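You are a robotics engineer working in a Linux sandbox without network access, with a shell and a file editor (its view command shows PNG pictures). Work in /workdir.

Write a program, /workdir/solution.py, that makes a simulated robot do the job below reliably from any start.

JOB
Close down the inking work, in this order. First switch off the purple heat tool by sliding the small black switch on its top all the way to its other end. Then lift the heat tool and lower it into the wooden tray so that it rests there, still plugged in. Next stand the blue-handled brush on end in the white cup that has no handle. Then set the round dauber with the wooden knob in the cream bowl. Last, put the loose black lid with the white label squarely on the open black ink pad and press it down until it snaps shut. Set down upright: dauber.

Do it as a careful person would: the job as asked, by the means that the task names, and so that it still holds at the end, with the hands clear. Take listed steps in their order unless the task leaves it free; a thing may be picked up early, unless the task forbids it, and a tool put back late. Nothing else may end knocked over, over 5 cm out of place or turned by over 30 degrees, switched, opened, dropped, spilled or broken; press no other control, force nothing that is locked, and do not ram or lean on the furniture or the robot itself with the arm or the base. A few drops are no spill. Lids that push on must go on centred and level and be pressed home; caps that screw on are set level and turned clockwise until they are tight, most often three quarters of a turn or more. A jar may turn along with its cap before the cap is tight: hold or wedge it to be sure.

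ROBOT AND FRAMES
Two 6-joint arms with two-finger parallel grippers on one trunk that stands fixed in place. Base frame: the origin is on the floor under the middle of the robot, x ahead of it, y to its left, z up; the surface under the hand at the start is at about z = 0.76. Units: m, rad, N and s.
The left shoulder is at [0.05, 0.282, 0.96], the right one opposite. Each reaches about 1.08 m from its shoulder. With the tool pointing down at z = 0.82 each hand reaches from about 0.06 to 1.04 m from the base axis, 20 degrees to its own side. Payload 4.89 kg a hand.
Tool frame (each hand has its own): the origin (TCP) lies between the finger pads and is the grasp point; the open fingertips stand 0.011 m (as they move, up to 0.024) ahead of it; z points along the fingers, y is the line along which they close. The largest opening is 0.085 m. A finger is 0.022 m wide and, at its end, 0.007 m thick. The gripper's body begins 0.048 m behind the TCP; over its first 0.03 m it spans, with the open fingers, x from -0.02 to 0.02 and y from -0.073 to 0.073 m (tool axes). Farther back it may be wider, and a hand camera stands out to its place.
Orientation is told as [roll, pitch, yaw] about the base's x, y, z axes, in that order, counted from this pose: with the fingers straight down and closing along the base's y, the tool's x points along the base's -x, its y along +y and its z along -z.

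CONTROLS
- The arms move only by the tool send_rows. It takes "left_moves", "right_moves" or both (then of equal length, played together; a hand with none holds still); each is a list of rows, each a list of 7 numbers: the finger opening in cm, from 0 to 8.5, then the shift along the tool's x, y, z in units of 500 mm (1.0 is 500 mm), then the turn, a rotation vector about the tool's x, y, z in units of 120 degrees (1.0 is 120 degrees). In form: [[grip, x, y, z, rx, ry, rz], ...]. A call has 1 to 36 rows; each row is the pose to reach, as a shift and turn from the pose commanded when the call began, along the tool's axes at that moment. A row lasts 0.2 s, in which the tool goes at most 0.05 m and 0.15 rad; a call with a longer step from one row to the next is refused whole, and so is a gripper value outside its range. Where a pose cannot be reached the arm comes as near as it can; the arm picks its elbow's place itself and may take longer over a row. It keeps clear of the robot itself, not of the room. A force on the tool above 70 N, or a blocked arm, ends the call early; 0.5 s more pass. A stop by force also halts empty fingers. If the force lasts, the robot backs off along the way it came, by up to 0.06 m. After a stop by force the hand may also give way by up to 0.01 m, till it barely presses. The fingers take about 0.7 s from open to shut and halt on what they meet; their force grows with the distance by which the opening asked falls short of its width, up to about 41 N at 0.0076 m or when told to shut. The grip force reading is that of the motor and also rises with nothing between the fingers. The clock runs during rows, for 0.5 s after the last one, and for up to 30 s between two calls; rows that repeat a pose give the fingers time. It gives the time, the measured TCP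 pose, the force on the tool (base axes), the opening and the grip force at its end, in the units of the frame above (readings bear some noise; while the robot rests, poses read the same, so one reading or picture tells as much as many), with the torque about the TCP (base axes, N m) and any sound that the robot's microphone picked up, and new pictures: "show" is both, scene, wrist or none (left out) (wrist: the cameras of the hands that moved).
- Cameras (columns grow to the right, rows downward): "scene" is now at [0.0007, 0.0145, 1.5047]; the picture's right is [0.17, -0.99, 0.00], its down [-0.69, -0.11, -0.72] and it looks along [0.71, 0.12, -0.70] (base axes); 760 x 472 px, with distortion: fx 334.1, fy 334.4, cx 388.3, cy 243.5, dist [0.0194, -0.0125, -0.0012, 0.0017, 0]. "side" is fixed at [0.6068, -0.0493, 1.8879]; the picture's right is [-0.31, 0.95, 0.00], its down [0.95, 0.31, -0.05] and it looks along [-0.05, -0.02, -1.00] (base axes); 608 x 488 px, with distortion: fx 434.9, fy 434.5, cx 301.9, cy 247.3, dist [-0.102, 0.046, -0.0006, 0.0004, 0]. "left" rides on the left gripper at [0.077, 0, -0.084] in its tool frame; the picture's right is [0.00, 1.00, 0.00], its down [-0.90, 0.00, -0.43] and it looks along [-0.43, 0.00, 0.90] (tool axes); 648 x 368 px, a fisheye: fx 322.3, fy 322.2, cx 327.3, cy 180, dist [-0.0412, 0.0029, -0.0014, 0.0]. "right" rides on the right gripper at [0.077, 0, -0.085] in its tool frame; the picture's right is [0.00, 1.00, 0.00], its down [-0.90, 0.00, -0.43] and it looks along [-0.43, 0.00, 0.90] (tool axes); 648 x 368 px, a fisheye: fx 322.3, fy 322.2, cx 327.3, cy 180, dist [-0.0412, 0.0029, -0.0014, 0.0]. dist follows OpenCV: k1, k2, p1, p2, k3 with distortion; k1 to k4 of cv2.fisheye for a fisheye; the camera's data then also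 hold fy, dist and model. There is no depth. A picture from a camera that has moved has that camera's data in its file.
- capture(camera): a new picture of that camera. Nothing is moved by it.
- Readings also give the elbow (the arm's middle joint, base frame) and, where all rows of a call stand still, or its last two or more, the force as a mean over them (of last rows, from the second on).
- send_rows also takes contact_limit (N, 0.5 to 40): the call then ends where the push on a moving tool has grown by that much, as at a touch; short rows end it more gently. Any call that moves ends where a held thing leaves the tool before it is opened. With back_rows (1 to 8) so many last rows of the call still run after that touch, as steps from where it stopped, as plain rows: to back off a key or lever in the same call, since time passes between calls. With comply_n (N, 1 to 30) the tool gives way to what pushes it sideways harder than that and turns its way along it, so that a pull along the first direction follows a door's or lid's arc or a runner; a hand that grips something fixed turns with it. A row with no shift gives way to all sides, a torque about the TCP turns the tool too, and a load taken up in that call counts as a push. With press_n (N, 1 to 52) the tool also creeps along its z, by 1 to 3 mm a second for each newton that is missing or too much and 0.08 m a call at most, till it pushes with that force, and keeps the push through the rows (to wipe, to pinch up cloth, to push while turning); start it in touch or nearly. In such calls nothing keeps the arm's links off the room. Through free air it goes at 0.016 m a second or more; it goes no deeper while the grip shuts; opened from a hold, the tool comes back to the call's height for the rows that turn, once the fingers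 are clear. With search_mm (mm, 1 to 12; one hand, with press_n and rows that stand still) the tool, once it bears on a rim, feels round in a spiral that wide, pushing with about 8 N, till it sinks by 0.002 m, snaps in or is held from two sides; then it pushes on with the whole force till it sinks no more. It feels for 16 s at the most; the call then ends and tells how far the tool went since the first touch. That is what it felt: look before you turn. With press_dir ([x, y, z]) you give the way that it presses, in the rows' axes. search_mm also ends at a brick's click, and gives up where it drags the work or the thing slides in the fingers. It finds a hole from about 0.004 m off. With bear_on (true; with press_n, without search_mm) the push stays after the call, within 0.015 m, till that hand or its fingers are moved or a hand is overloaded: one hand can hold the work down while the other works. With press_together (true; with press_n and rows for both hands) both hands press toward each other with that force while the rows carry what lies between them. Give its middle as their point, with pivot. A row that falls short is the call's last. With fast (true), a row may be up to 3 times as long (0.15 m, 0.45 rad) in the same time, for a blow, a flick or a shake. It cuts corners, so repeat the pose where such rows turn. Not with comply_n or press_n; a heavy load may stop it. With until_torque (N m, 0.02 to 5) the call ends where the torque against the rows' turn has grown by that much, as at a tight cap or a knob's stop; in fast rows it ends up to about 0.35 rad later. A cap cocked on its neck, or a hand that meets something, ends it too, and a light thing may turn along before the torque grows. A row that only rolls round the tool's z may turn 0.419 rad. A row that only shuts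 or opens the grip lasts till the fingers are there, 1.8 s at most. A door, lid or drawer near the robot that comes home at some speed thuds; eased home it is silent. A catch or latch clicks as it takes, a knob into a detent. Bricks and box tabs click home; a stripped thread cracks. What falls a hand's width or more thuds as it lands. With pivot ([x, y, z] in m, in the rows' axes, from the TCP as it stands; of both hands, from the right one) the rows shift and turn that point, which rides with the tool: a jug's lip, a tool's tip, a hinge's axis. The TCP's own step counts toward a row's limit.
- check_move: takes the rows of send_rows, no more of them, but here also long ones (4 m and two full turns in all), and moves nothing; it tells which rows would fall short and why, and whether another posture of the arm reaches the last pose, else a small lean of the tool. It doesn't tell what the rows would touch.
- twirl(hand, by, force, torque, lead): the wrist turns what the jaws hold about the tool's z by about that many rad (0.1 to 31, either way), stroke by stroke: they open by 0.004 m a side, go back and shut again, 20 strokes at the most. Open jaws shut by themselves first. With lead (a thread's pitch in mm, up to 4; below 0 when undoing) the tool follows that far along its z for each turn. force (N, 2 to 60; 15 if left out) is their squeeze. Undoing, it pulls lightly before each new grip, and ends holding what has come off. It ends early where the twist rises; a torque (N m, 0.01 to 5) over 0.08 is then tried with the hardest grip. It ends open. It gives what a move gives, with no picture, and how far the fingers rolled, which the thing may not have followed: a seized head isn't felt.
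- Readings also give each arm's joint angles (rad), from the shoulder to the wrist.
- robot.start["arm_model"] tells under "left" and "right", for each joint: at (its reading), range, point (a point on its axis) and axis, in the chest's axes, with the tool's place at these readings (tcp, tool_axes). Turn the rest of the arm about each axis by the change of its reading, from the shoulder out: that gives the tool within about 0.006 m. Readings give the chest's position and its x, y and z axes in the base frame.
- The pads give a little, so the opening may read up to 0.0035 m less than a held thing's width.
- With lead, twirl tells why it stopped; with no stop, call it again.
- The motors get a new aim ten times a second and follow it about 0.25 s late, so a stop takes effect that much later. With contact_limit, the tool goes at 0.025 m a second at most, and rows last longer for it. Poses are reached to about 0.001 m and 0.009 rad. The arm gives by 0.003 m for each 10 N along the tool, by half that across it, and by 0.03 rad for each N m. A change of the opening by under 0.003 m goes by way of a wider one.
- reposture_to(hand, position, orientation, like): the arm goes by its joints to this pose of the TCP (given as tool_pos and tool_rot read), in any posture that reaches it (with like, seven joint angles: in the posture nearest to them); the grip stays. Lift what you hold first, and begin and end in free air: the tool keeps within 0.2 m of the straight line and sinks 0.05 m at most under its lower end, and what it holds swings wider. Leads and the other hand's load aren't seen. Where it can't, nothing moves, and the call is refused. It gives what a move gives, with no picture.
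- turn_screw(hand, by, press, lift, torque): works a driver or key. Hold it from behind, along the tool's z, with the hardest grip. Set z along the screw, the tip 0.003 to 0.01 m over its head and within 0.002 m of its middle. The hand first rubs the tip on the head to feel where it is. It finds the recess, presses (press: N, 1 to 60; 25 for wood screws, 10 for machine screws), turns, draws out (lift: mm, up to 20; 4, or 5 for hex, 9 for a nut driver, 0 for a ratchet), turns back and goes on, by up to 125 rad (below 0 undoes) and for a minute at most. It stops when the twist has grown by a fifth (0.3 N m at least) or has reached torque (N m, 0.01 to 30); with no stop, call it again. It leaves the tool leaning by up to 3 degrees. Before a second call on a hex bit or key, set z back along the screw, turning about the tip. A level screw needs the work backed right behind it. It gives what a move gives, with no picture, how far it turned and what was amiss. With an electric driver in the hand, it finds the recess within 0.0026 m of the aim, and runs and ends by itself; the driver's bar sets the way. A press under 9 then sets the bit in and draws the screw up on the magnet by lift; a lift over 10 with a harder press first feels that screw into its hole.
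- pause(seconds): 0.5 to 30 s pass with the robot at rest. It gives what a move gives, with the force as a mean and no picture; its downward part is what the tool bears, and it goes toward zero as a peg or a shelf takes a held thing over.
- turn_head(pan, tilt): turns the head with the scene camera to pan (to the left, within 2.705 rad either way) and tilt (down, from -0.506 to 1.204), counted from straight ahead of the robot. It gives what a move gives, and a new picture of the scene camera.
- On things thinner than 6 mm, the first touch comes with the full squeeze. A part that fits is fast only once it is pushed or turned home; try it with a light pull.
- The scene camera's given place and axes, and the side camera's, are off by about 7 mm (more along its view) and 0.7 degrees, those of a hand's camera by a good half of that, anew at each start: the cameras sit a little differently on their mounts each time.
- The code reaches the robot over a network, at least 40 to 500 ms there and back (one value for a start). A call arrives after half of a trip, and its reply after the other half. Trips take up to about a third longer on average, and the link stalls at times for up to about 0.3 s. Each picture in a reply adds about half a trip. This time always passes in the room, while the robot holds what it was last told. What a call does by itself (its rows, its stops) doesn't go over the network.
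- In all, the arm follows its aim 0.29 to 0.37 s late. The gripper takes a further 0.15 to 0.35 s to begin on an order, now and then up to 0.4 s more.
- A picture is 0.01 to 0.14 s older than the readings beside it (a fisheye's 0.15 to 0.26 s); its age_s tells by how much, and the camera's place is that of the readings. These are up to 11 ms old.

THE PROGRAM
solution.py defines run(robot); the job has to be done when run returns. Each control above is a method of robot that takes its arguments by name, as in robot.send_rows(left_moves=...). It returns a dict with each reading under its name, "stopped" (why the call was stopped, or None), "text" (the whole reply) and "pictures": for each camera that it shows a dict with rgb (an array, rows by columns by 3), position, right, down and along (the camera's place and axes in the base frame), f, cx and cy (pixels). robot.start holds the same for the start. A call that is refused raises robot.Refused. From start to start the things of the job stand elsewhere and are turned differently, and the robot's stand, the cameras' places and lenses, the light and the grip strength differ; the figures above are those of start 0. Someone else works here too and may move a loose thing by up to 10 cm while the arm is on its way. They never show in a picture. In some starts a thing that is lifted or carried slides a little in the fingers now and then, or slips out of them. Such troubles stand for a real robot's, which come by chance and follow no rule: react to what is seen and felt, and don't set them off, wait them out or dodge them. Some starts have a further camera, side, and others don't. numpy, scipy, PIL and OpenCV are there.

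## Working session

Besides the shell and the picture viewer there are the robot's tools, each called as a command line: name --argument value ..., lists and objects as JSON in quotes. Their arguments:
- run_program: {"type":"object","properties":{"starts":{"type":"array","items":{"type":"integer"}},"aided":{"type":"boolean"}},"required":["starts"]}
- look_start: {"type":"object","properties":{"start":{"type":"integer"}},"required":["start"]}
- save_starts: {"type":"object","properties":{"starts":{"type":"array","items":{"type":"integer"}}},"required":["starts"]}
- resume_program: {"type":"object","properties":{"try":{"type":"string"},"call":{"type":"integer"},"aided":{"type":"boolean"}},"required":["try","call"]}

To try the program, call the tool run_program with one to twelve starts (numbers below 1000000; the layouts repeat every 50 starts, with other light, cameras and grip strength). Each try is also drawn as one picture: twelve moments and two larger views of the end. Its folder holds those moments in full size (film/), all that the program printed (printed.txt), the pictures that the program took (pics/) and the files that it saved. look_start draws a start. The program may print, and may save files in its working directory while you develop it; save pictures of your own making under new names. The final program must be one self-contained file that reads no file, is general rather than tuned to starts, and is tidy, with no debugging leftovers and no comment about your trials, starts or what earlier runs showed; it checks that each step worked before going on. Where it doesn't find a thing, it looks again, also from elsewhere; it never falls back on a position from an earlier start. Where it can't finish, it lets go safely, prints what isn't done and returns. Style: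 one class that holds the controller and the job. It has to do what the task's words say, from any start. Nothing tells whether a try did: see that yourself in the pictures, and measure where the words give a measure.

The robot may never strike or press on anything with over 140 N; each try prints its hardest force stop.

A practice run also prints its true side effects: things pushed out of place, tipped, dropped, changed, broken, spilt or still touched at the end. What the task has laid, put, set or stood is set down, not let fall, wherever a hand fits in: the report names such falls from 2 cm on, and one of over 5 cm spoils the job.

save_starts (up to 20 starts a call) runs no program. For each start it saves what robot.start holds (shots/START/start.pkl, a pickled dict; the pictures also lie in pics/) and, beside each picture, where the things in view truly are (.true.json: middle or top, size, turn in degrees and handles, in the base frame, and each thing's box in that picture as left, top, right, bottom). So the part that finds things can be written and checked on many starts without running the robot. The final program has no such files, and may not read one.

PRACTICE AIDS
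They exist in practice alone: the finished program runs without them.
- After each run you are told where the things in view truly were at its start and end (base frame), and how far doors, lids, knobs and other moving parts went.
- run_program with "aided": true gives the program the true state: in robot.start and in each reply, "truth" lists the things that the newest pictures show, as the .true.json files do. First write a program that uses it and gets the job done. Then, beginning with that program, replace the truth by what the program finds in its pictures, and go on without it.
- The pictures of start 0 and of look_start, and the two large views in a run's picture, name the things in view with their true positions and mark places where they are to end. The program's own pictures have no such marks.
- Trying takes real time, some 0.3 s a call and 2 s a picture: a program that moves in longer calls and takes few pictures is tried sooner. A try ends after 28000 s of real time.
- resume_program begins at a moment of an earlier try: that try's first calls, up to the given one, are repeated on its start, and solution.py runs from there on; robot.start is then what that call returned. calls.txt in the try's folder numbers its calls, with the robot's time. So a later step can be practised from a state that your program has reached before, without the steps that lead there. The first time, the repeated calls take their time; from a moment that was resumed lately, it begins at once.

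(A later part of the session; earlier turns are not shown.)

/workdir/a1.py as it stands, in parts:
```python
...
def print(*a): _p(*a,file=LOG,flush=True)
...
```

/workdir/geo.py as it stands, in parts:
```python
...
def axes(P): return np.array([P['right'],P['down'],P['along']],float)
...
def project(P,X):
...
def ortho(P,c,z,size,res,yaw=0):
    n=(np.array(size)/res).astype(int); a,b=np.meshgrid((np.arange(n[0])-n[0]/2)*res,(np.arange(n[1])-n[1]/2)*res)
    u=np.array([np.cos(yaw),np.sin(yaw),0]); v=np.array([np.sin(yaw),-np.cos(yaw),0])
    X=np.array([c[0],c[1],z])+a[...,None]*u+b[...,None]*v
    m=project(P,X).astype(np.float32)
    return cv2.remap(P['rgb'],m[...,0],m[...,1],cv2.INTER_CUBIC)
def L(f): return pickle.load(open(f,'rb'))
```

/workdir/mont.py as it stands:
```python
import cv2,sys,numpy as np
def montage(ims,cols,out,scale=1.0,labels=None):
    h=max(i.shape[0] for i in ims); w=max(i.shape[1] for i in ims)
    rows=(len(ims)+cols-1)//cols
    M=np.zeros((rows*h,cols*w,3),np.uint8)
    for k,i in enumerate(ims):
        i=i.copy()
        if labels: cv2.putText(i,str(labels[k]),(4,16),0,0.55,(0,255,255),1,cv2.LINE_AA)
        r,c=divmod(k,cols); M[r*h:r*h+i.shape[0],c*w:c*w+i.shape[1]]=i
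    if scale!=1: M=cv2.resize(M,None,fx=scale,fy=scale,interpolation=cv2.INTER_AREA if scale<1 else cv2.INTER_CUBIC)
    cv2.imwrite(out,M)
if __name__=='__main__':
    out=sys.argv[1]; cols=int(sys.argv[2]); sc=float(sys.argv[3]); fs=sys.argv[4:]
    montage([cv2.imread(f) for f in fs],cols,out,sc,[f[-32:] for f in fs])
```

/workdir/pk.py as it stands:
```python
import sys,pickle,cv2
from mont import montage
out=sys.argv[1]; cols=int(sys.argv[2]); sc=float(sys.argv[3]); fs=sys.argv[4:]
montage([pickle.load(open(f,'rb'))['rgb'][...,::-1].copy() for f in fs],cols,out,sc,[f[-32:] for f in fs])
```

View /workdir/v/a.png

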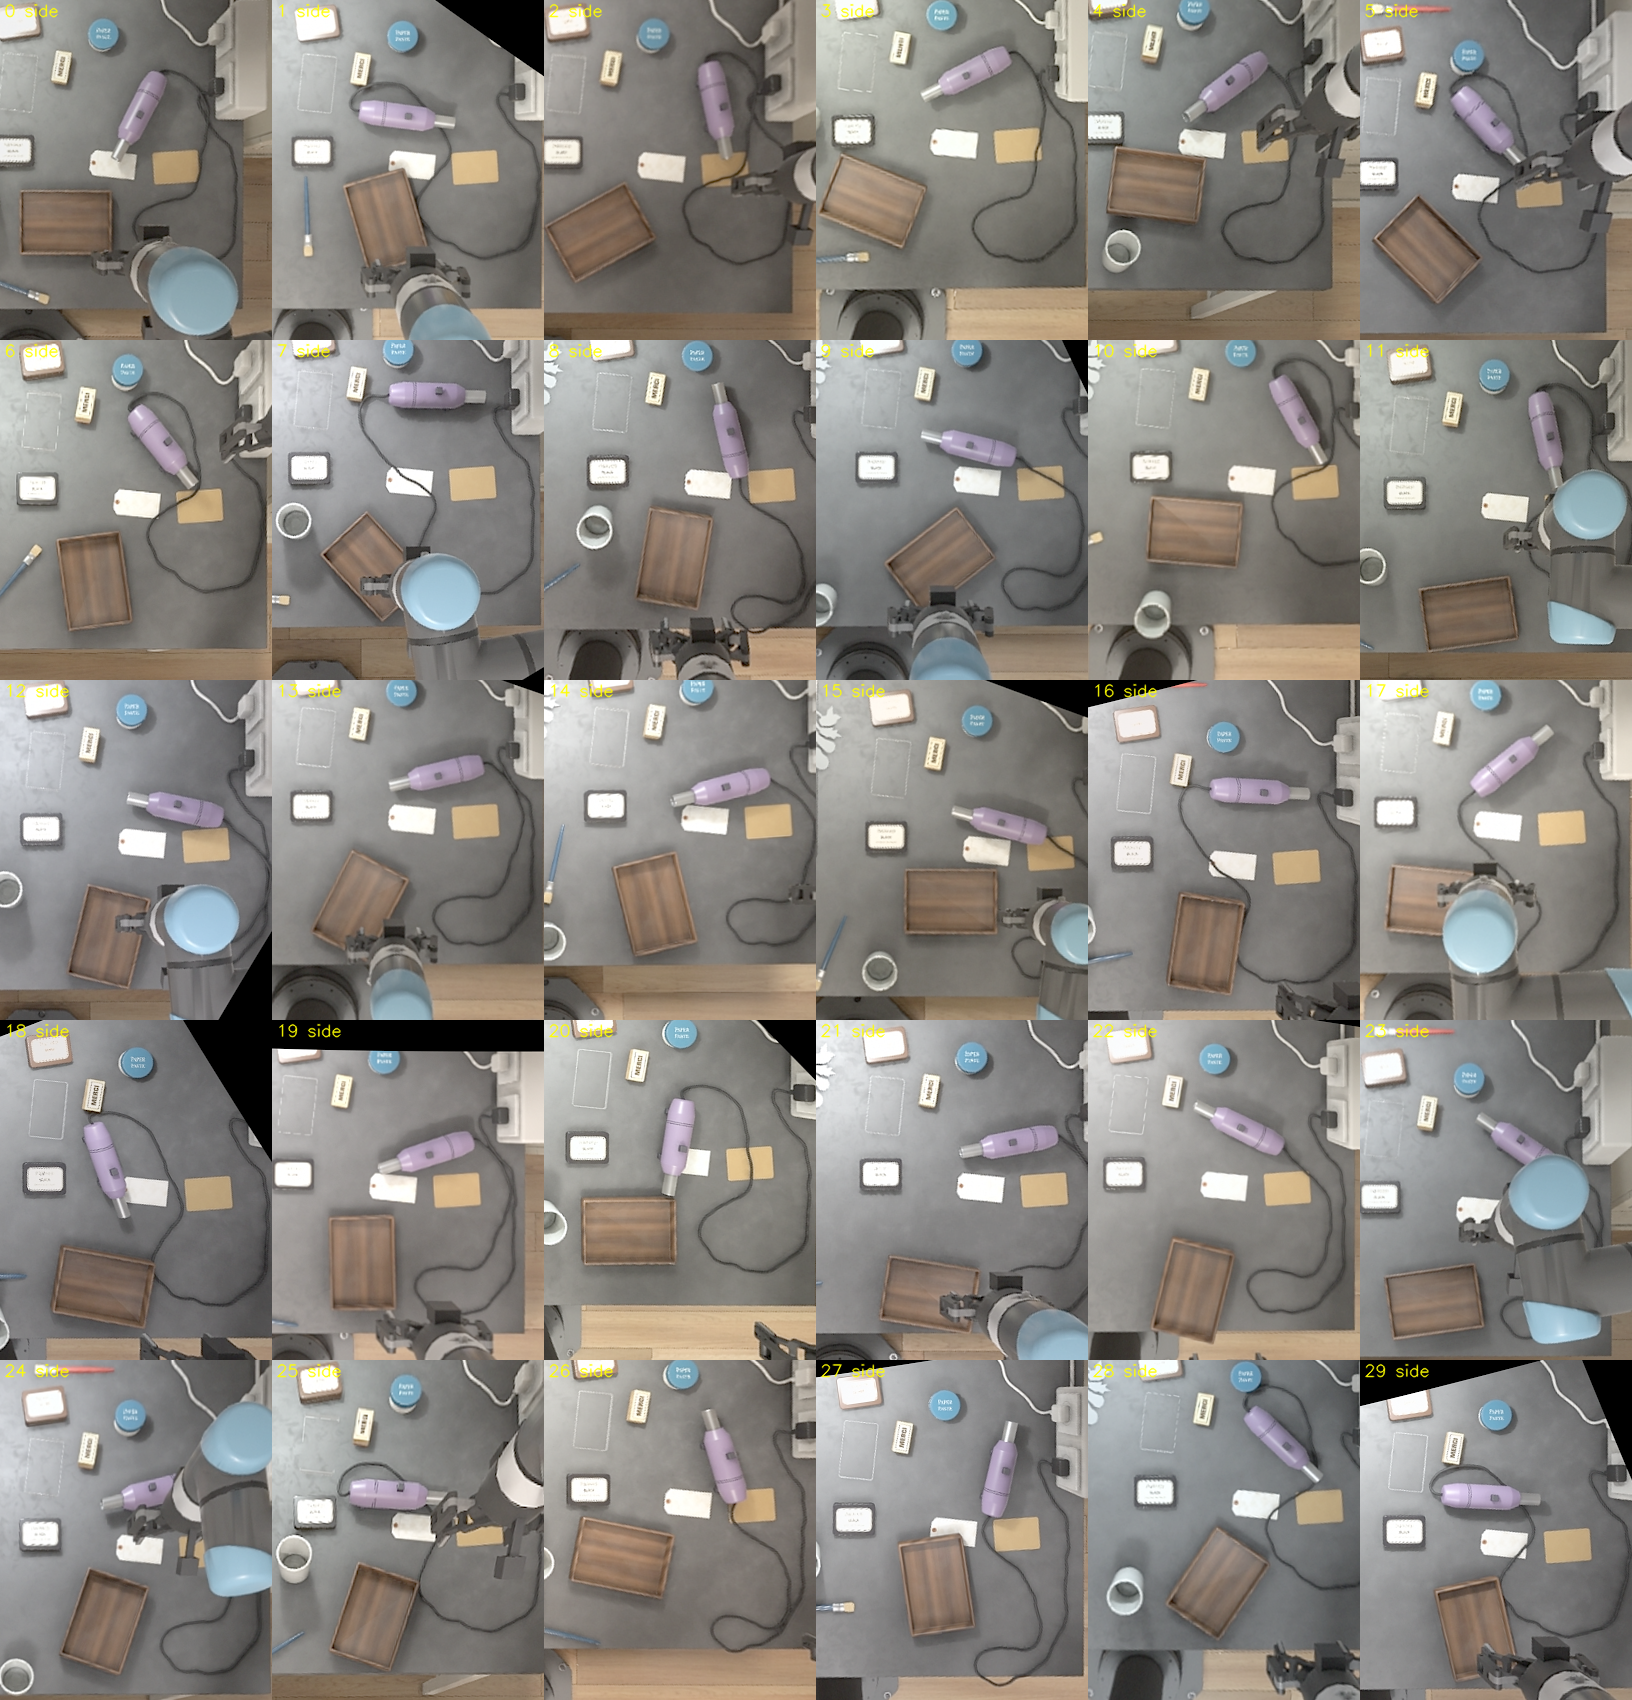

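```bash
cd /workdir && for s in 3 4 5 6 8 9 10 11 12; do echo $s; grep -E "^tool|^down|'heat tool'|kraft|white tag" runs/009_start$s/log.txt | head -7 | cut -c1-170; done; python3 pk.py v/a.png 3 0.9 runs/009_start{3,5,12,4,6,8,9,10,11}/15_*.pkl
```

```text
3
tool [-64. -88. -24. -64.] 2
down 0.009000000000000008
{'name': 'heat tool', 'centre': [0.618, -0.079, 0.796], 'size': [0.204, 0.052, 0.056], 'yaw': -88.0, 'tilt': 7, 'foot_top_z': [0.764, 0.829]}
down 0.0009646514339085588
down 0.7976
down 0.7783999999999999
4
tool [-53. 287. -20. -53.] 2
down 0.010499999999999954
{'name': 'heat tool', 'centre': [0.64, -0.098, 0.798], 'size': [0.204, 0.052, 0.056], 'yaw': -73.0, 'tilt': 2, 'foot_top_z': [0.767, 0.829]}
down 0.0014668348695002775
down 0.7965
down 0.7781999999999999
5
tool [  42. -111. -153.   42.] 1
  MOVED kraft backing card [0.635, -0.35, 0.76] -86.0 -> [0.58, -0.358, 0.76] -73.0 0 t 77.0 after tool_lift
down 0.009299999999999975
{'name': 'heat tool', 'centre': [0.506, -0.094, 0.797], 'size': [0.204, 0.052, 0.056], 'yaw': -111.0, 'tilt': 10, 'foot_top_z': [0.763, 0.831]}
down 0.00193422439133073
down 0.7979
down 0.7784
6
tool [ 38. -16. -54.  38.] 1
  MOVED kraft backing card [0.687, -0.398, 0.76] -86.0 -> [0.578, -0.39, 0.76] -86.0 0 t 89.7 after tool_lift
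down 0.00759999999999994
{'name': 'heat tool', 'centre': [0.512, -0.163, 0.796], 'size': [0.204, 0.052, 0.056], 'yaw': -14.0, 'tilt': 1, 'foot_top_z': [0.767, 0.825]}
down 0.0020382953541301374
down 0.7962
down 0.7781000000000001
8
tool [-167.  -34.  133. -167.] 2
down 0.009099999999999997
{'name': 'heat tool', 'centre': [0.579, -0.23, 0.796], 'size': [0.204, 0.052, 0.056], 'yaw': -34.0, 'tilt': 1, 'foot_top_z': [0.767, 0.826]}
down 0.0014886454483024059
down 0.7963
down 0.7781
9
tool [-104.  284.   28. -104.] 2
down 0.008399999999999963
{'name': 'heat tool', 'centre': [0.567, -0.224, 0.796], 'size': [0.204, 0.052, 0.056], 'yaw': -75.0, 'tilt': 3, 'foot_top_z': [0.766, 0.826]}
down 0.0009159150084346868
down 0.7971
down 0.7818999999999999
10
tool [ 29. 290. -99.  29.] 1
  MOVED kraft backing card [0.737, -0.449, 0.76] -85.0 -> [0.608, -0.418, 0.76] -79.0 0 t 96.6 after tool_lift
down 0.009899999999999909
{'name': 'heat tool', 'centre': [0.63, -0.18, 0.797], 'size': [0.204, 0.052, 0.056], 'yaw': -70.0, 'tilt': 1, 'foot_top_z': [0.767, 0.826]}
down 0.7983
down 0.7787000000000001
11
tool [ 12. 302. -70.  12.] 1
  MOVED kraft backing card [0.688, -0.399, 0.76] -85.0 -> [0.565, -0.383, 0.76] -98.0 0 t 84.8 after tool_lift
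down 0.009199999999999986
{'name': 'heat tool', 'centre': [0.452, -0.176, 0.796], 'size': [0.204, 0.052, 0.056], 'yaw': -58.0, 'tilt': 1, 'foot_top_z': [0.767, 0.826]}
down 0.0015573253139874454
down 0.7966
down 0.7787
12
tool [-102.  -38.   64. -102.] 2
down 0.011199999999999988
{'name': 'heat tool', 'centre': [0.483, -0.182, 0.796], 'size': [0.204, 0.052, 0.056], 'yaw': -37.0, 'tilt': 7, 'foot_top_z': [0.764, 0.828]}
down 0.0017836559656887463
down 0.7981
down 0.7786
```

View /workdir/v/a.png

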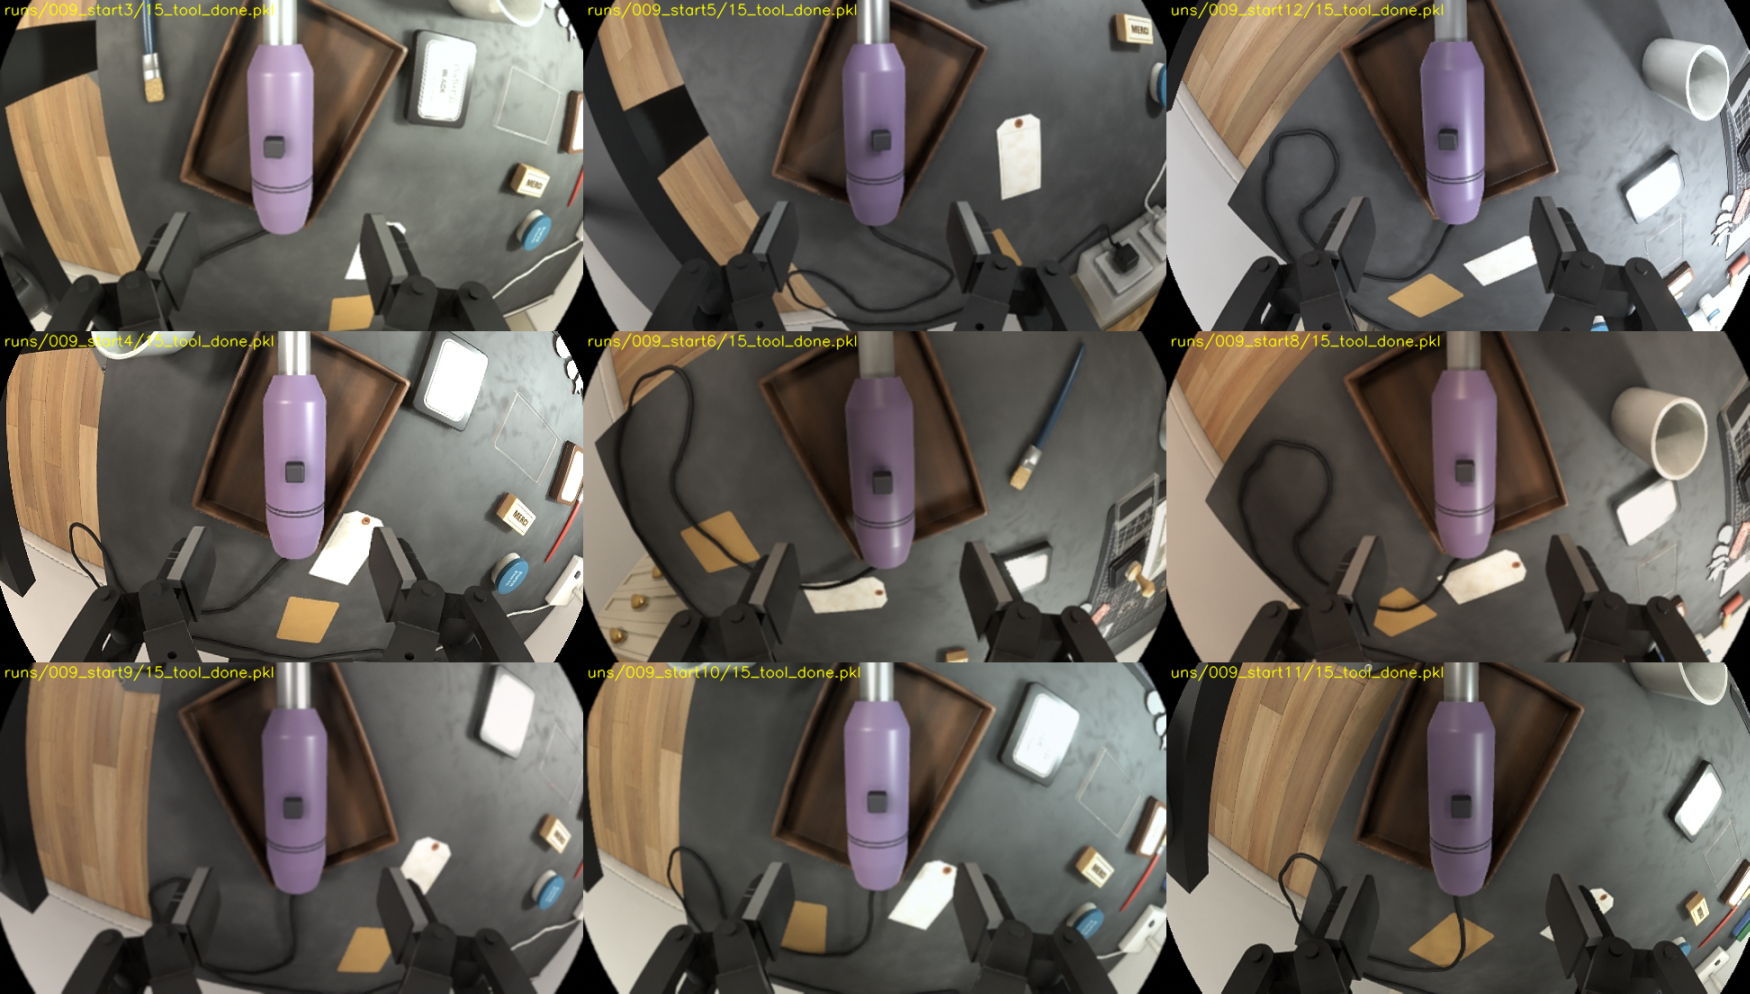

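```bash
cd /workdir && python3 pk.py v/a.png 3 0.9 runs/009_start3/0[0-7]_*.pkl runs/009_start3/33_*.pkl
```

```text
(no output)
```

View /workdir/v/a.png

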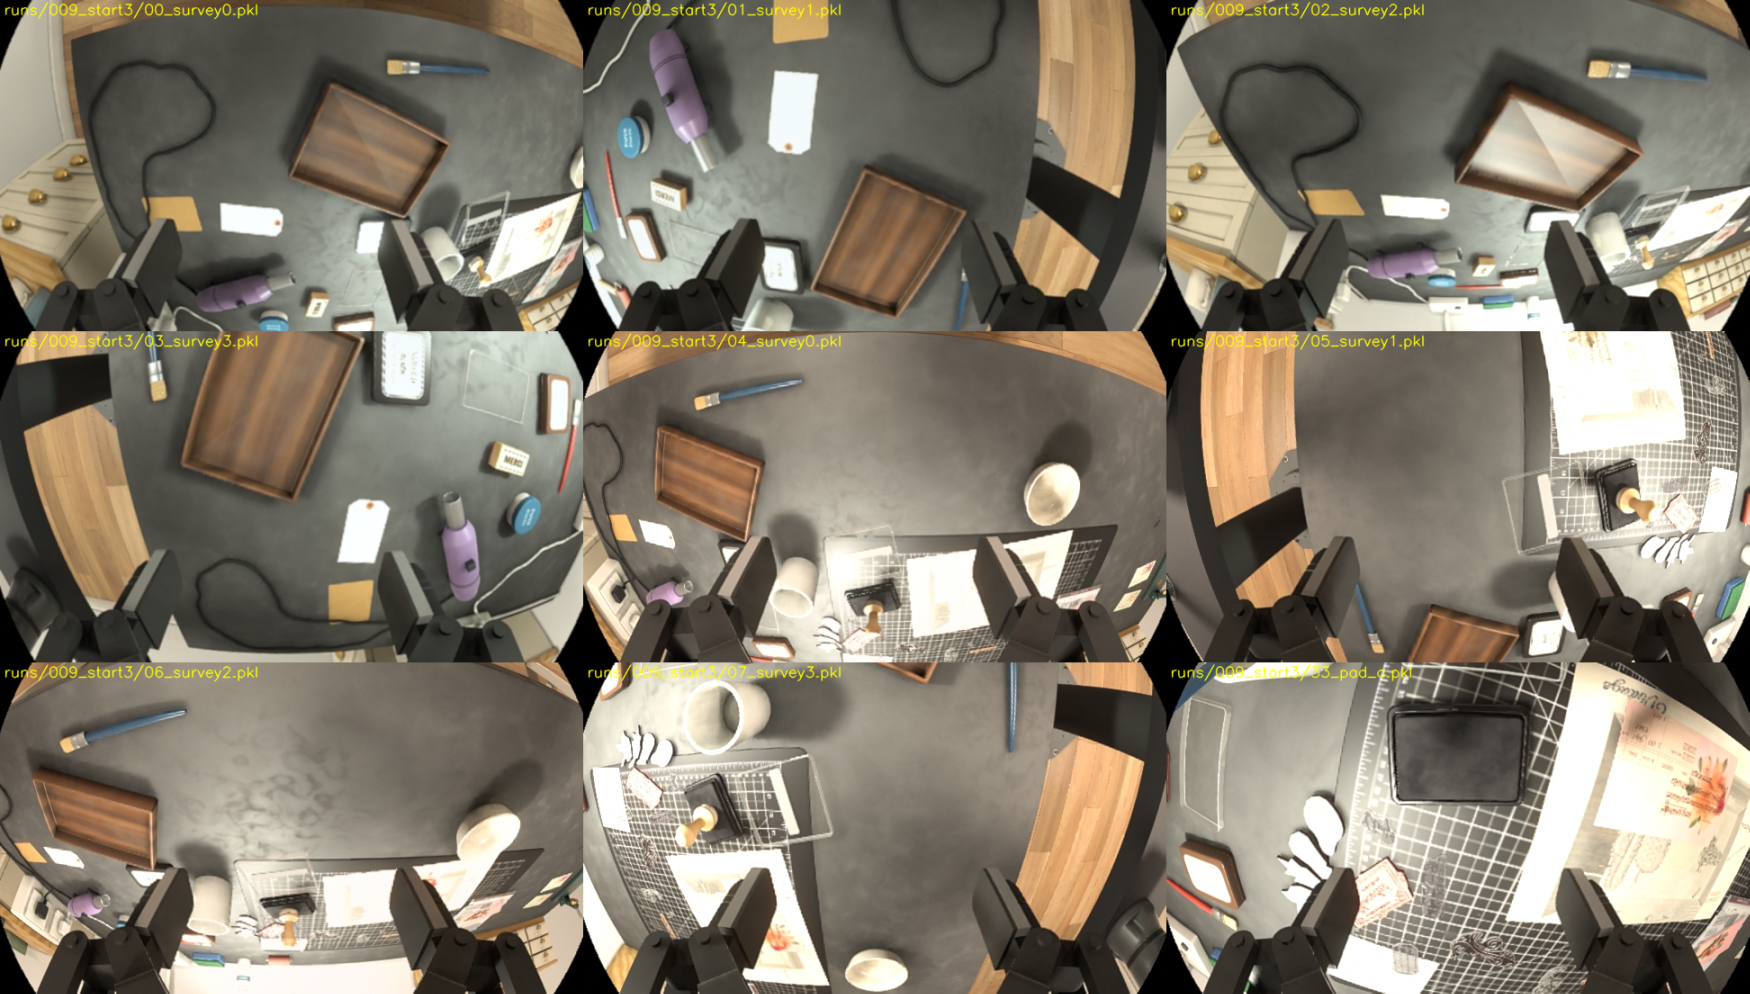

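```bash
cd /workdir && cat > cal.py <<'EOF'
import numpy as np, cv2, glob, pickle, time
from itertools import combinations
from scipy.optimize import least_squares
from scipy.spatial.transform import Rotation
from geo import *
TABLE=0.76
def corrected(P,m):
    Q=dict(P); A=axes(P)
    Q['position']=np.array(P['position'])+m[:3]@A
    B=Rotation.from_rotvec(m[3:]).as_matrix()@A
    Q['right'],Q['down'],Q['along']=B
    return Q
def clear(P):
    m=np.full(P['rgb'].shape[:2],255,np.uint8)
    m[235:,40:235]=0; m[235:,415:610]=0
    v,u=np.indices(m.shape); m[np.hypot(u-P['cx'],v-P['cy'])>315]=0
    m[:3]=m[-3:]=0
    return m
def grid(c,size,res,z):
    a,b=np.meshgrid(np.arange(-size/2,size/2,res),np.arange(-size/2,size/2,res))
    return np.stack([c[0]-b,c[1]-a,np.full_like(a,z)],-1)
def matches(views,c,res=0.001):
    X=grid(c,0.7,res,TABLE); sift=cv2.SIFT_create(contrastThreshold=0.015); F=[]
    for P in views:
        uv=project(P,X).astype(np.float32)
        g=cv2.remap(cv2.cvtColor(P['rgb'],cv2.COLOR_RGB2GRAY),uv,None,cv2.INTER_CUBIC)
        m=cv2.erode(cv2.remap(clear(P),uv,None,cv2.INTER_NEAREST),np.ones((11,11),np.uint8))
        pts=cv2.goodFeaturesToTrack(g,400,0.004,8,mask=m,blockSize=7).reshape(-1,2).astype(int)
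        F.append((g,m,pts))
    out=[]
    for i,j in combinations(range(len(views)),2):
        (a,ma,pts),(b,mb,_)=F[i],F[j]; r,w=12,22
        for u,v in pts:
            if min(u,v)<r+w or max(u,v)>=len(a)-r-w or not mb[v,u]: continue
            s=cv2.matchTemplate(b[v-r-w:v+r+w+1,u-r-w:u+r+w+1],a[v-r:v+r+1,u-r:u+r+1],cv2.TM_CCOEFF_NORMED)
            _,top,_,(x,y)=cv2.minMaxLoc(s)
            if top<0.8 or min(x,y)<1 or max(x,y)>=2*w: continue
            dx=(s[y,x+1]-s[y,x-1])/2/(2*top-s[y,x+1]-s[y,x-1]); dy=(s[y+1,x]-s[y-1,x])/2/(2*top-s[y+1,x]-s[y-1,x])
            s[max(y-4,0):y+5,max(x-4,0):x+5]=0
            if s.max()>top-0.04: continue
            out.append((i,j,X[v,u],X[v,u]-res*np.array([y+dy-w,x+dx-w,0])))
    return out
def calibrate(views,c,mode,m0=np.zeros(6)):
    V=[corrected(P,m0) for P in views]
    M=matches(V,c)
    I=np.array([m[:2] for m in M]); X=np.array([m[2:] for m in M])
    A=np.array([axes(P) for P in views])[I]; C=np.array([P['position'] for P in views])[I]
    A0=np.array([axes(P) for P in V])[I]; C0=np.array([P['position'] for P in V])[I]
    d=np.einsum('nkij,nkj->nki',A0,X-C0); d/=np.linalg.norm(d,axis=2,keepdims=True)
    def parts(m):
        o=C+np.einsum('i,nkij->nkj',m[:3],A); r=np.einsum('nki,nkij->nkj',d@Rotation.from_rotvec(m[3:]).as_matrix(),A)
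        return o,r
    def res(m):
        o,r=parts(m)
        p=o+r*((TABLE+0.001-o[...,2])/r[...,2])[...,None]
        n=np.cross(r[:,0],r[:,1]); n/=np.linalg.norm(n,axis=1,keepdims=True)
        gap=((o[:,0]-o[:,1])*n).sum(1)
        if mode=='plane': e=(p[:,0]-p[:,1])[:,:2].ravel()
        elif mode=='ray': e=gap
        else: e=np.r_[gap,mode*np.linalg.norm(p[:,0]-p[:,1],axis=1)]
        return np.r_[e*1000,m[:3]*1000*0.1,m[3:]*1000*0.06]
    m=m0
    for sc in(3,1,0.4):
        m=least_squares(res,m,loss='cauchy',f_scale=sc,x_scale=0.001).x
    return m,len(M),np.median(abs(res(m)))
if __name__=='__main__':
    out={}
    for d in sorted(glob.glob('runs/00[89]_start*')):
        for h,fs,c in(('right','0[0-3]',(0.68,-0.15)),('left','0[4-7]',(0.68,0.15))):
            V=[L(f) for f in sorted(glob.glob(f'{d}/{fs}_*.pkl'))]
            for mode in('plane','ray'):
                t=time.time(); m,n,r=calibrate(V,c,mode); m2,n2,r2=calibrate(V,c,mode,m)
                print(d[-8:],h[0],mode,(m*1000).round(1),n,round(r,2),'|',(m2*1000).round(1),n2,round(r2,2),round(time.time()-t,1))
                out[d,h,mode]=m2
    pickle.dump(out,open('mounts.pkl','wb'))
EOF
python3 cal.py
```

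```text
8_start1 r plane [ 2.9  0.4 16.1 -4.5  4.9 15.2] 327 2.71 | [ 2.8  0.4 16.9 -4.6  4.5 16.4] 330 2.45 1.6
8_start1 r ray [ 3.3 -0.3  7.1 -2.1  6.1 10. ] 327 0.69 | [ 3.3 -0.3  6.8 -2.2  6.2  9.8] 342 0.56 1.3
8_start1 l plane [ -2.1   0.7   6.3   7.2   8.4 -10.9] 603 0.64 | [ -2.2   0.8   6.3   7.2   8.3 -11.5] 619 0.55 1.3
8_start1 l ray [-2.8 -0.7 -7.2 10.7  6.5 -7.5] 603 0.33 | [-2.9 -0.5 -6.4 10.2  6.4 -7.1] 617 0.26 1.5
8_start7 r plane [ 1.1  5.6 24.4 -7.9  3.3 15.6] 272 2.06 | [ 3.   6.3 24.6 -9.7  8.5  6.5] 310 2.0 1.2
8_start7 r ray [ 2.7  1.9  6.6  2.   7.7 -2.7] 272 0.62 | [ 2.5  2.1  6.6  2.2  7.1 -1.5] 275 0.63 1.3
8_start7 l plane [ 1.   0.7  0.8 -1.1 -2.2 -5.7] 391 0.6 | [ 0.9  0.7  0.9 -0.9 -2.4 -5. ] 425 0.55 1.9
8_start7 l ray [ 0.5  0.6 -4.   0.2 -3.3 -4.7] 391 0.28 | [ 0.2  0.8 -3.9  0.3 -3.8 -3.6] 415 0.26 1.6
_start10 r plane [ 2.9  2.9 21.6 -2.8  1.9  9.6] 235 2.07 | [ 3.3  2.9 16.7 -1.7  3.   2.4] 262 1.9 1.1
_start10 r ray [ 3.4  2.3  8.2  1.6  3.3 -4.8] 235 0.57 | [ 3.8  2.6  8.9  1.   4.4 -5.9] 228 0.47 1.0
_start10 l plane [ -0.2   4.1  16.6  -5.4   5.6 -19.8] 401 1.05 | [  0.1   4.1  17.7  -5.2   6.1 -18.8] 457 0.91 1.3
_start10 l ray [ -1.    3.8  -2.6   0.6   3.6 -14.7] 401 0.38 | [ -1.    3.7  -2.7   0.7   3.6 -14.8] 409 0.38 1.2
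_start11 r plane [ 1.5 -1.2 11.8  3.4 -0.5 -7.1] 258 0.97 | [ 1.2 -0.9 13.7  2.7 -1.2 -6.5] 250 0.96 1.3
_start11 r ray [ 0.2 -1.6 14.4  5.  -4.2 -4.8] 258 0.3 | [ 0.2 -1.7 14.3  5.3 -4.  -5.5] 273 0.29 1.4
_start11 l plane [ 5.1  3.2 11.1 -4.1  0.2 -7.5] 549 0.7 | [ 5.1  2.8  7.9 -3.  -0.1 -6.4] 592 0.67 2.1
_start11 l ray [ 4.4  3.  -3.1 -0.3 -2.1 -3.1] 549 0.32 | [ 4.4  3.1 -4.2  0.  -2.1 -3.1] 576 0.31 1.5
_start12 r plane [ 5.1  2.3 -0.2  5.4  0.2 -5.2] 283 1.24 | [ 5.3  1.9 -1.1  6.2  0.7 -5.3] 266 1.08 1.4
_start12 r ray [ 3.4  2.6 -1.4  4.5 -4.8  4.4] 283 0.35 | [ 3.7  2.9 -0.8  4.1 -4.   4.3] 272 0.35 1.3
_start12 l plane [-0.9  5.3 16.6 -3.6  4.2  7.4] 509 0.6 | [-0.9  4.3  5.7 -0.4  4.2  7.9] 522 0.52 1.6
_start12 l ray [-1.6  5.1  2.5 -0.2  2.7  9.1] 509 0.32 | [-1.4  5.2  1.9 -0.1  3.3  7.8] 539 0.29 1.5
9_start2 r plane [-1.2  3.8  1.7 -4.   5.4  2.9] 269 1.71 | [-1.3  3.4 -1.5 -2.9  5.2  1.7] 272 1.38 1.5
9_start2 r ray [-1.4  1.7 -0.4  1.5  5.3 -4.1] 269 0.5 | [-1.7  1.5 -1.5  2.1  4.5 -4.2] 258 0.37 1.1
9_start2 l plane [  4.1   0.   22.1  -2.7   3.6 -17.7] 593 0.64 | [  4.    0.   22.8  -2.6   3.1 -15.7] 679 0.66 1.5
9_start2 l ray [  3.3  -0.3  11.7   0.9   1.  -10.6] 593 0.26 | [  3.3  -0.3  11.2   1.    1.  -10.4] 643 0.26 1.4
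9_start3 r plane [ 6.  -2.4  8.6 -0.3 -9.4  1.4] 196 1.28 | [ 6.2 -1.8 16.1 -1.7 -8.9  2.9] 222 1.65 1.2
9_start3 r ray [ 7.2 -3.   8.2 -1.1 -6.  -2.7] 196 0.44 | [ 7.3 -3.1  9.2  0.  -5.9 -2.4] 233 0.51 0.9
9_start3 l plane [ 2.6  3.3 12.2 -0.2 -0.8 -5.9] 455 0.71 | [ 3.9  3.2 12.9  0.2  2.2 -8.7] 460 0.64 1.2
9_start3 l ray [ 2.4  3.2  4.7  1.8 -1.2 -4.8] 455 0.38 | [ 2.3  3.3  3.6  2.2 -1.3 -4.6] 430 0.33 1.2
9_start4 r plane [-0.1  3.8 -0.1 -1.3 -6.2 -1.3] 175 1.02 | [-0.4  4.1 -0.1 -2.1 -6.8 -1.7] 157 0.99 1.2
9_start4 r ray [ 0.1  3.5 -0.1 -0.6 -6.2  3.5] 175 0.33 | [ 0.1  3.8 -0.3 -0.9 -5.9  2.8] 156 0.35 0.9
9_start4 l plane [ 3.8 -0.2 17.3 -2.3 -6.9 -1.8] 443 0.75 | [ 5.   0.4 21.8 -3.8 -3.7 -6.5] 516 0.72 1.9
9_start4 l ray [ 3.5 -0.7  4.1  1.2 -8.   2.2] 443 0.33 | [ 3.4 -0.6  3.7  1.4 -8.1  2.5] 494 0.32 1.3
9_start5 r plane [ -0.8   3.7  11.5 -10.3 -12.1  13.6] 392 1.81 | [  3.3   5.4  24.3 -16.   -0.1   4.2] 395 1.94 1.3
9_start5 r ray [ 1.3  0.8 -2.8 -1.8 -6.2  0.1] 392 0.4 | [ 1.6  0.7 -1.7 -1.8 -5.6 -0.7] 377 0.38 1.2
9_start5 l plane [ 1.7  3.5 15.5 -2.9  6.4  5.2] 772 0.71 | [ 1.4  2.7  5.9 -0.4  5.4  6.6] 814 0.63 2.1
9_start5 l ray [1.2 3.1 0.  0.3 4.9 5.8] 772 0.31 | [1.1 3.  0.3 0.4 4.8 6. ] 813 0.3 1.4
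9_start6 r plane [-2.2 -1.3 20.   0.1 -8.   0.6] 339 1.66 | [-0.6 -2.4 19.9  2.8 -3.6  0.5] 353 1.67 1.1
9_start6 r ray [-0.2 -2.5  6.   3.8 -2.1 -7.3] 339 0.4 | [-0.4 -2.4  5.8  3.7 -2.6 -6.9] 346 0.41 1.1
9_start6 l plane [-1.   5.4 15.8  0.3  6.1 -3.3] 596 0.62 | [-1.2  5.3 14.5  0.8  5.5 -1.5] 633 0.53 1.7
9_start6 l ray [-2.4  4.5 -3.9  5.7  2.5  5.5] 596 0.24 | [-2.5  4.5 -2.7  5.7  2.3  5.9] 603 0.23 1.3
9_start8 r plane [ 0.7  1.3  6.2 -0.2  8.  -9.9] 197 2.16 | [  0.6   1.    3.8   0.8   7.8 -11.1] 193 2.22 1.2
9_start8 r ray [-1.   0.8  9.2  0.9  3.5 -7.9] 197 0.46 | [-1.3  0.6  7.6  1.3  2.9 -6.9] 202 0.51 0.9
9_start8 l plane [ 4.5  4.7 19.5 -8.6 11.8 -3.2] 365 0.71 | [ 4.7  4.8 21.  -8.9 12.4 -5.3] 418 0.65 1.3
9_start8 l ray [ 3.9  4.1  2.4 -3.7  9.8  0.5] 365 0.31 | [ 3.9  4.2  2.  -3.5  9.9 -0.3] 397 0.3 1.2
9_start9 r plane [-0.5  1.7  8.8 -9.7  3.8  1.4] 274 1.27 | [  0.2   2.   10.8 -10.3   5.4   1.2] 282 1.25 1.1
9_start9 r ray [-0.7  1.1  2.8 -7.4  3.5 -0. ] 274 0.52 | [-1.   1.2  3.7 -7.   2.5 -0.1] 280 0.51 1.1
9_start9 l plane [  0.2   2.8  10.9  -3.    1.8 -13.5] 425 0.73 | [  0.7   3.   11.7  -3.6   3.1 -16.6] 463 0.66 1.3
9_start9 l ray [-1.4  1.9 -5.4  1.5 -2.4 -4.4] 425 0.35 | [-1.4  2.6 -0.2  0.4 -2.4 -4.3] 427 0.35 1.1
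```

```bash
cd /workdir && cat > orth.py <<'EOF'
import sys,glob,pickle,numpy as np,cv2
from geo import *
from cal import corrected
from mont import montage
N=dict(tool='heat tool',switch='heat tool switch',tray='tray for finished cards',brush='wash brush',cup='rinsing cup',dauber='ink dauber',bowl='dye bowl',pad='black ink pad',lid='ink pad lid')
MO=pickle.load(open('mounts.pkl','rb'))
name,z,size,res,cols=sys.argv[1],float(sys.argv[2]),eval(sys.argv[3]),float(sys.argv[4]),int(sys.argv[5])
ims=[];lab=[]
for d in sorted(glob.glob('runs/00[89]_start*')):
  for tag in sys.argv[6:]:
    for f in glob.glob(f'{d}/*_{tag}.pkl'):
        P=L(f); t=P['truth'][N[name]]; Q=corrected(P,MO[d,P['hand'],'ray'])
        o=ortho(Q,t['centre'],z,size,res,np.radians(t.get('yaw',0)))
        o=np.clip(255*(o/255.)**0.7,0,255).astype(np.uint8)
        ims.append(o[...,::-1].copy()); lab.append(d[14:]+' '+tag)
montage(ims,cols,'v/a.png',1.0,lab)
EOF
python3 orth.py pad 0.779 "(0.13,0.1)" 0.00047 6 pad_a pad_b pad_c
```

```text
(no output)
```

View /workdir/v/a.png

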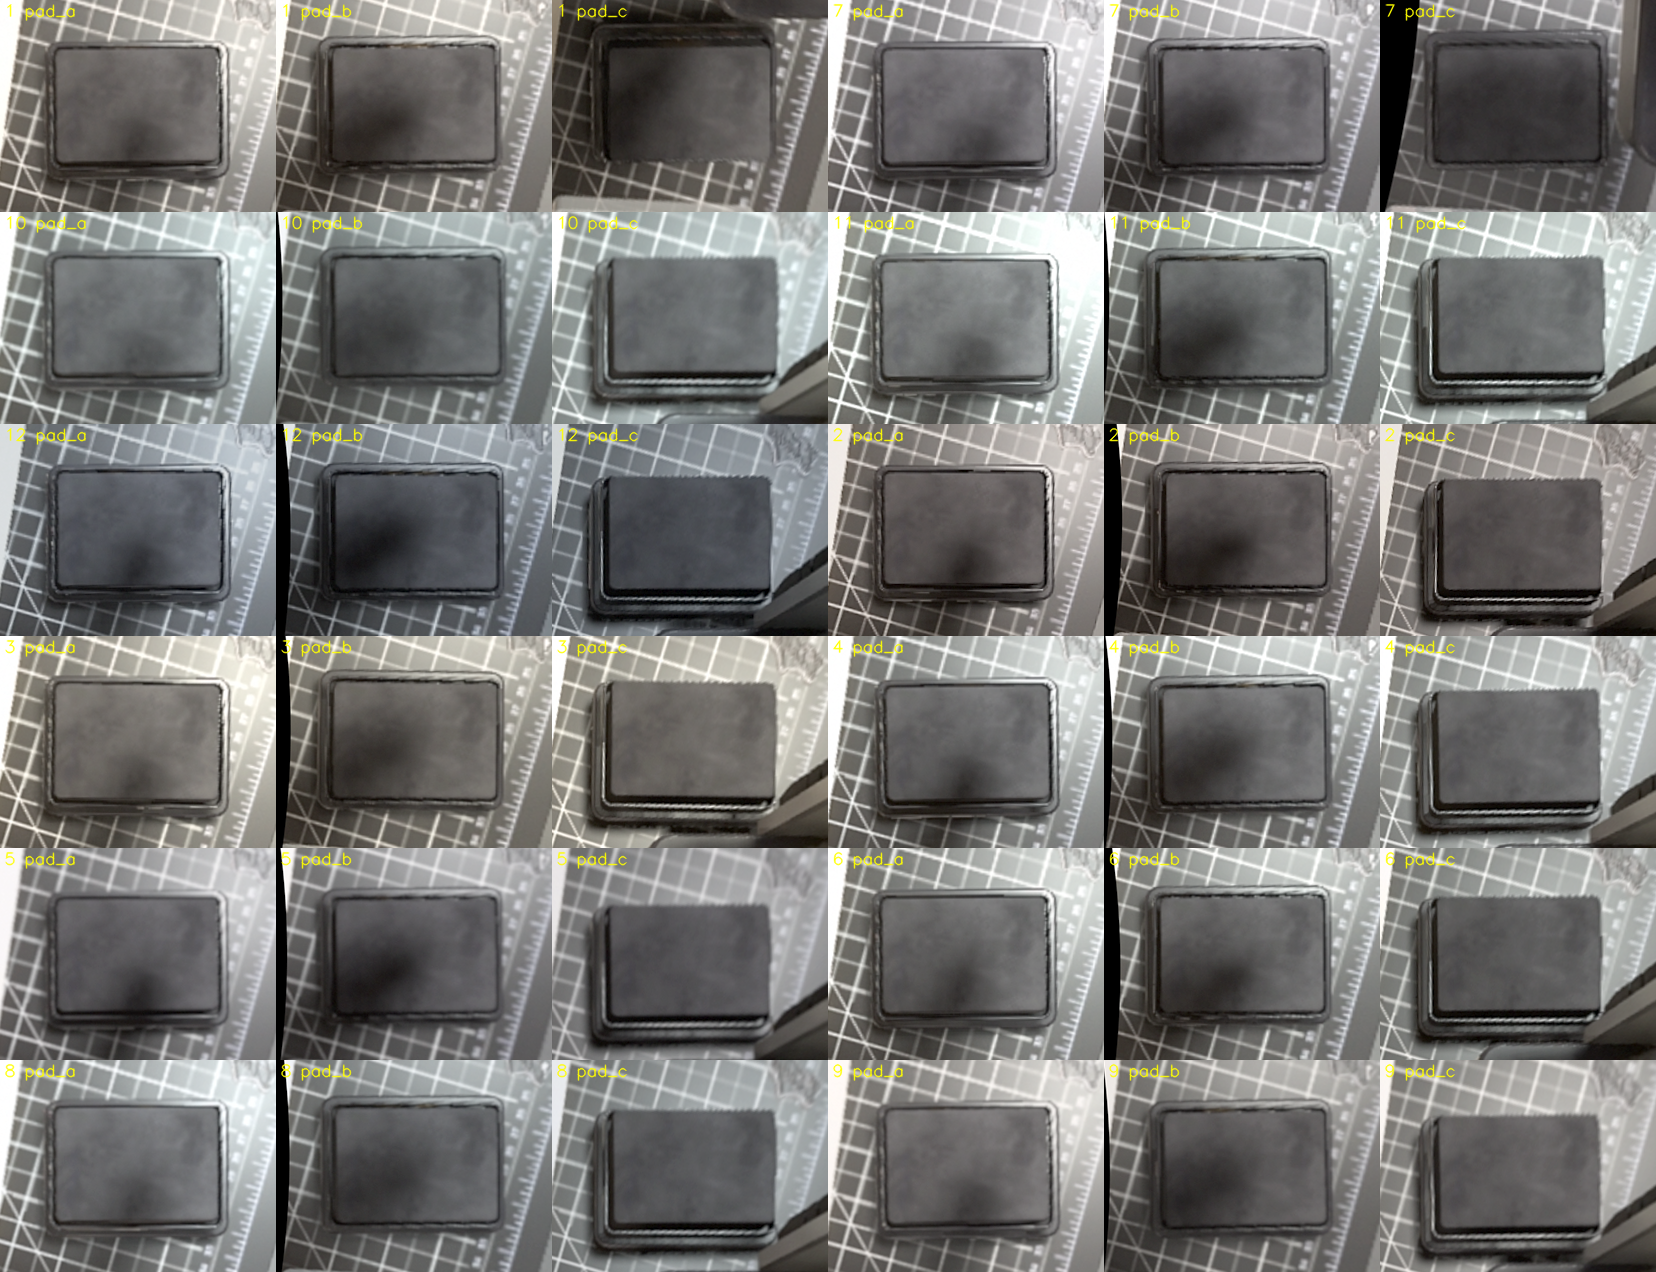

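```bash
cd /workdir && python3 orth.py lid 0.773 "(0.13,0.1)" 0.00047 6 lid lid_near lid_grip; cp v/a.png v/b.png; python3 pk.py v/a.png 3 0.9 runs/009_start{3,5}/{38,41,42}_*.pkl runs/009_start3/{39,40,43}_*.pkl
```

```text
(no output)
```

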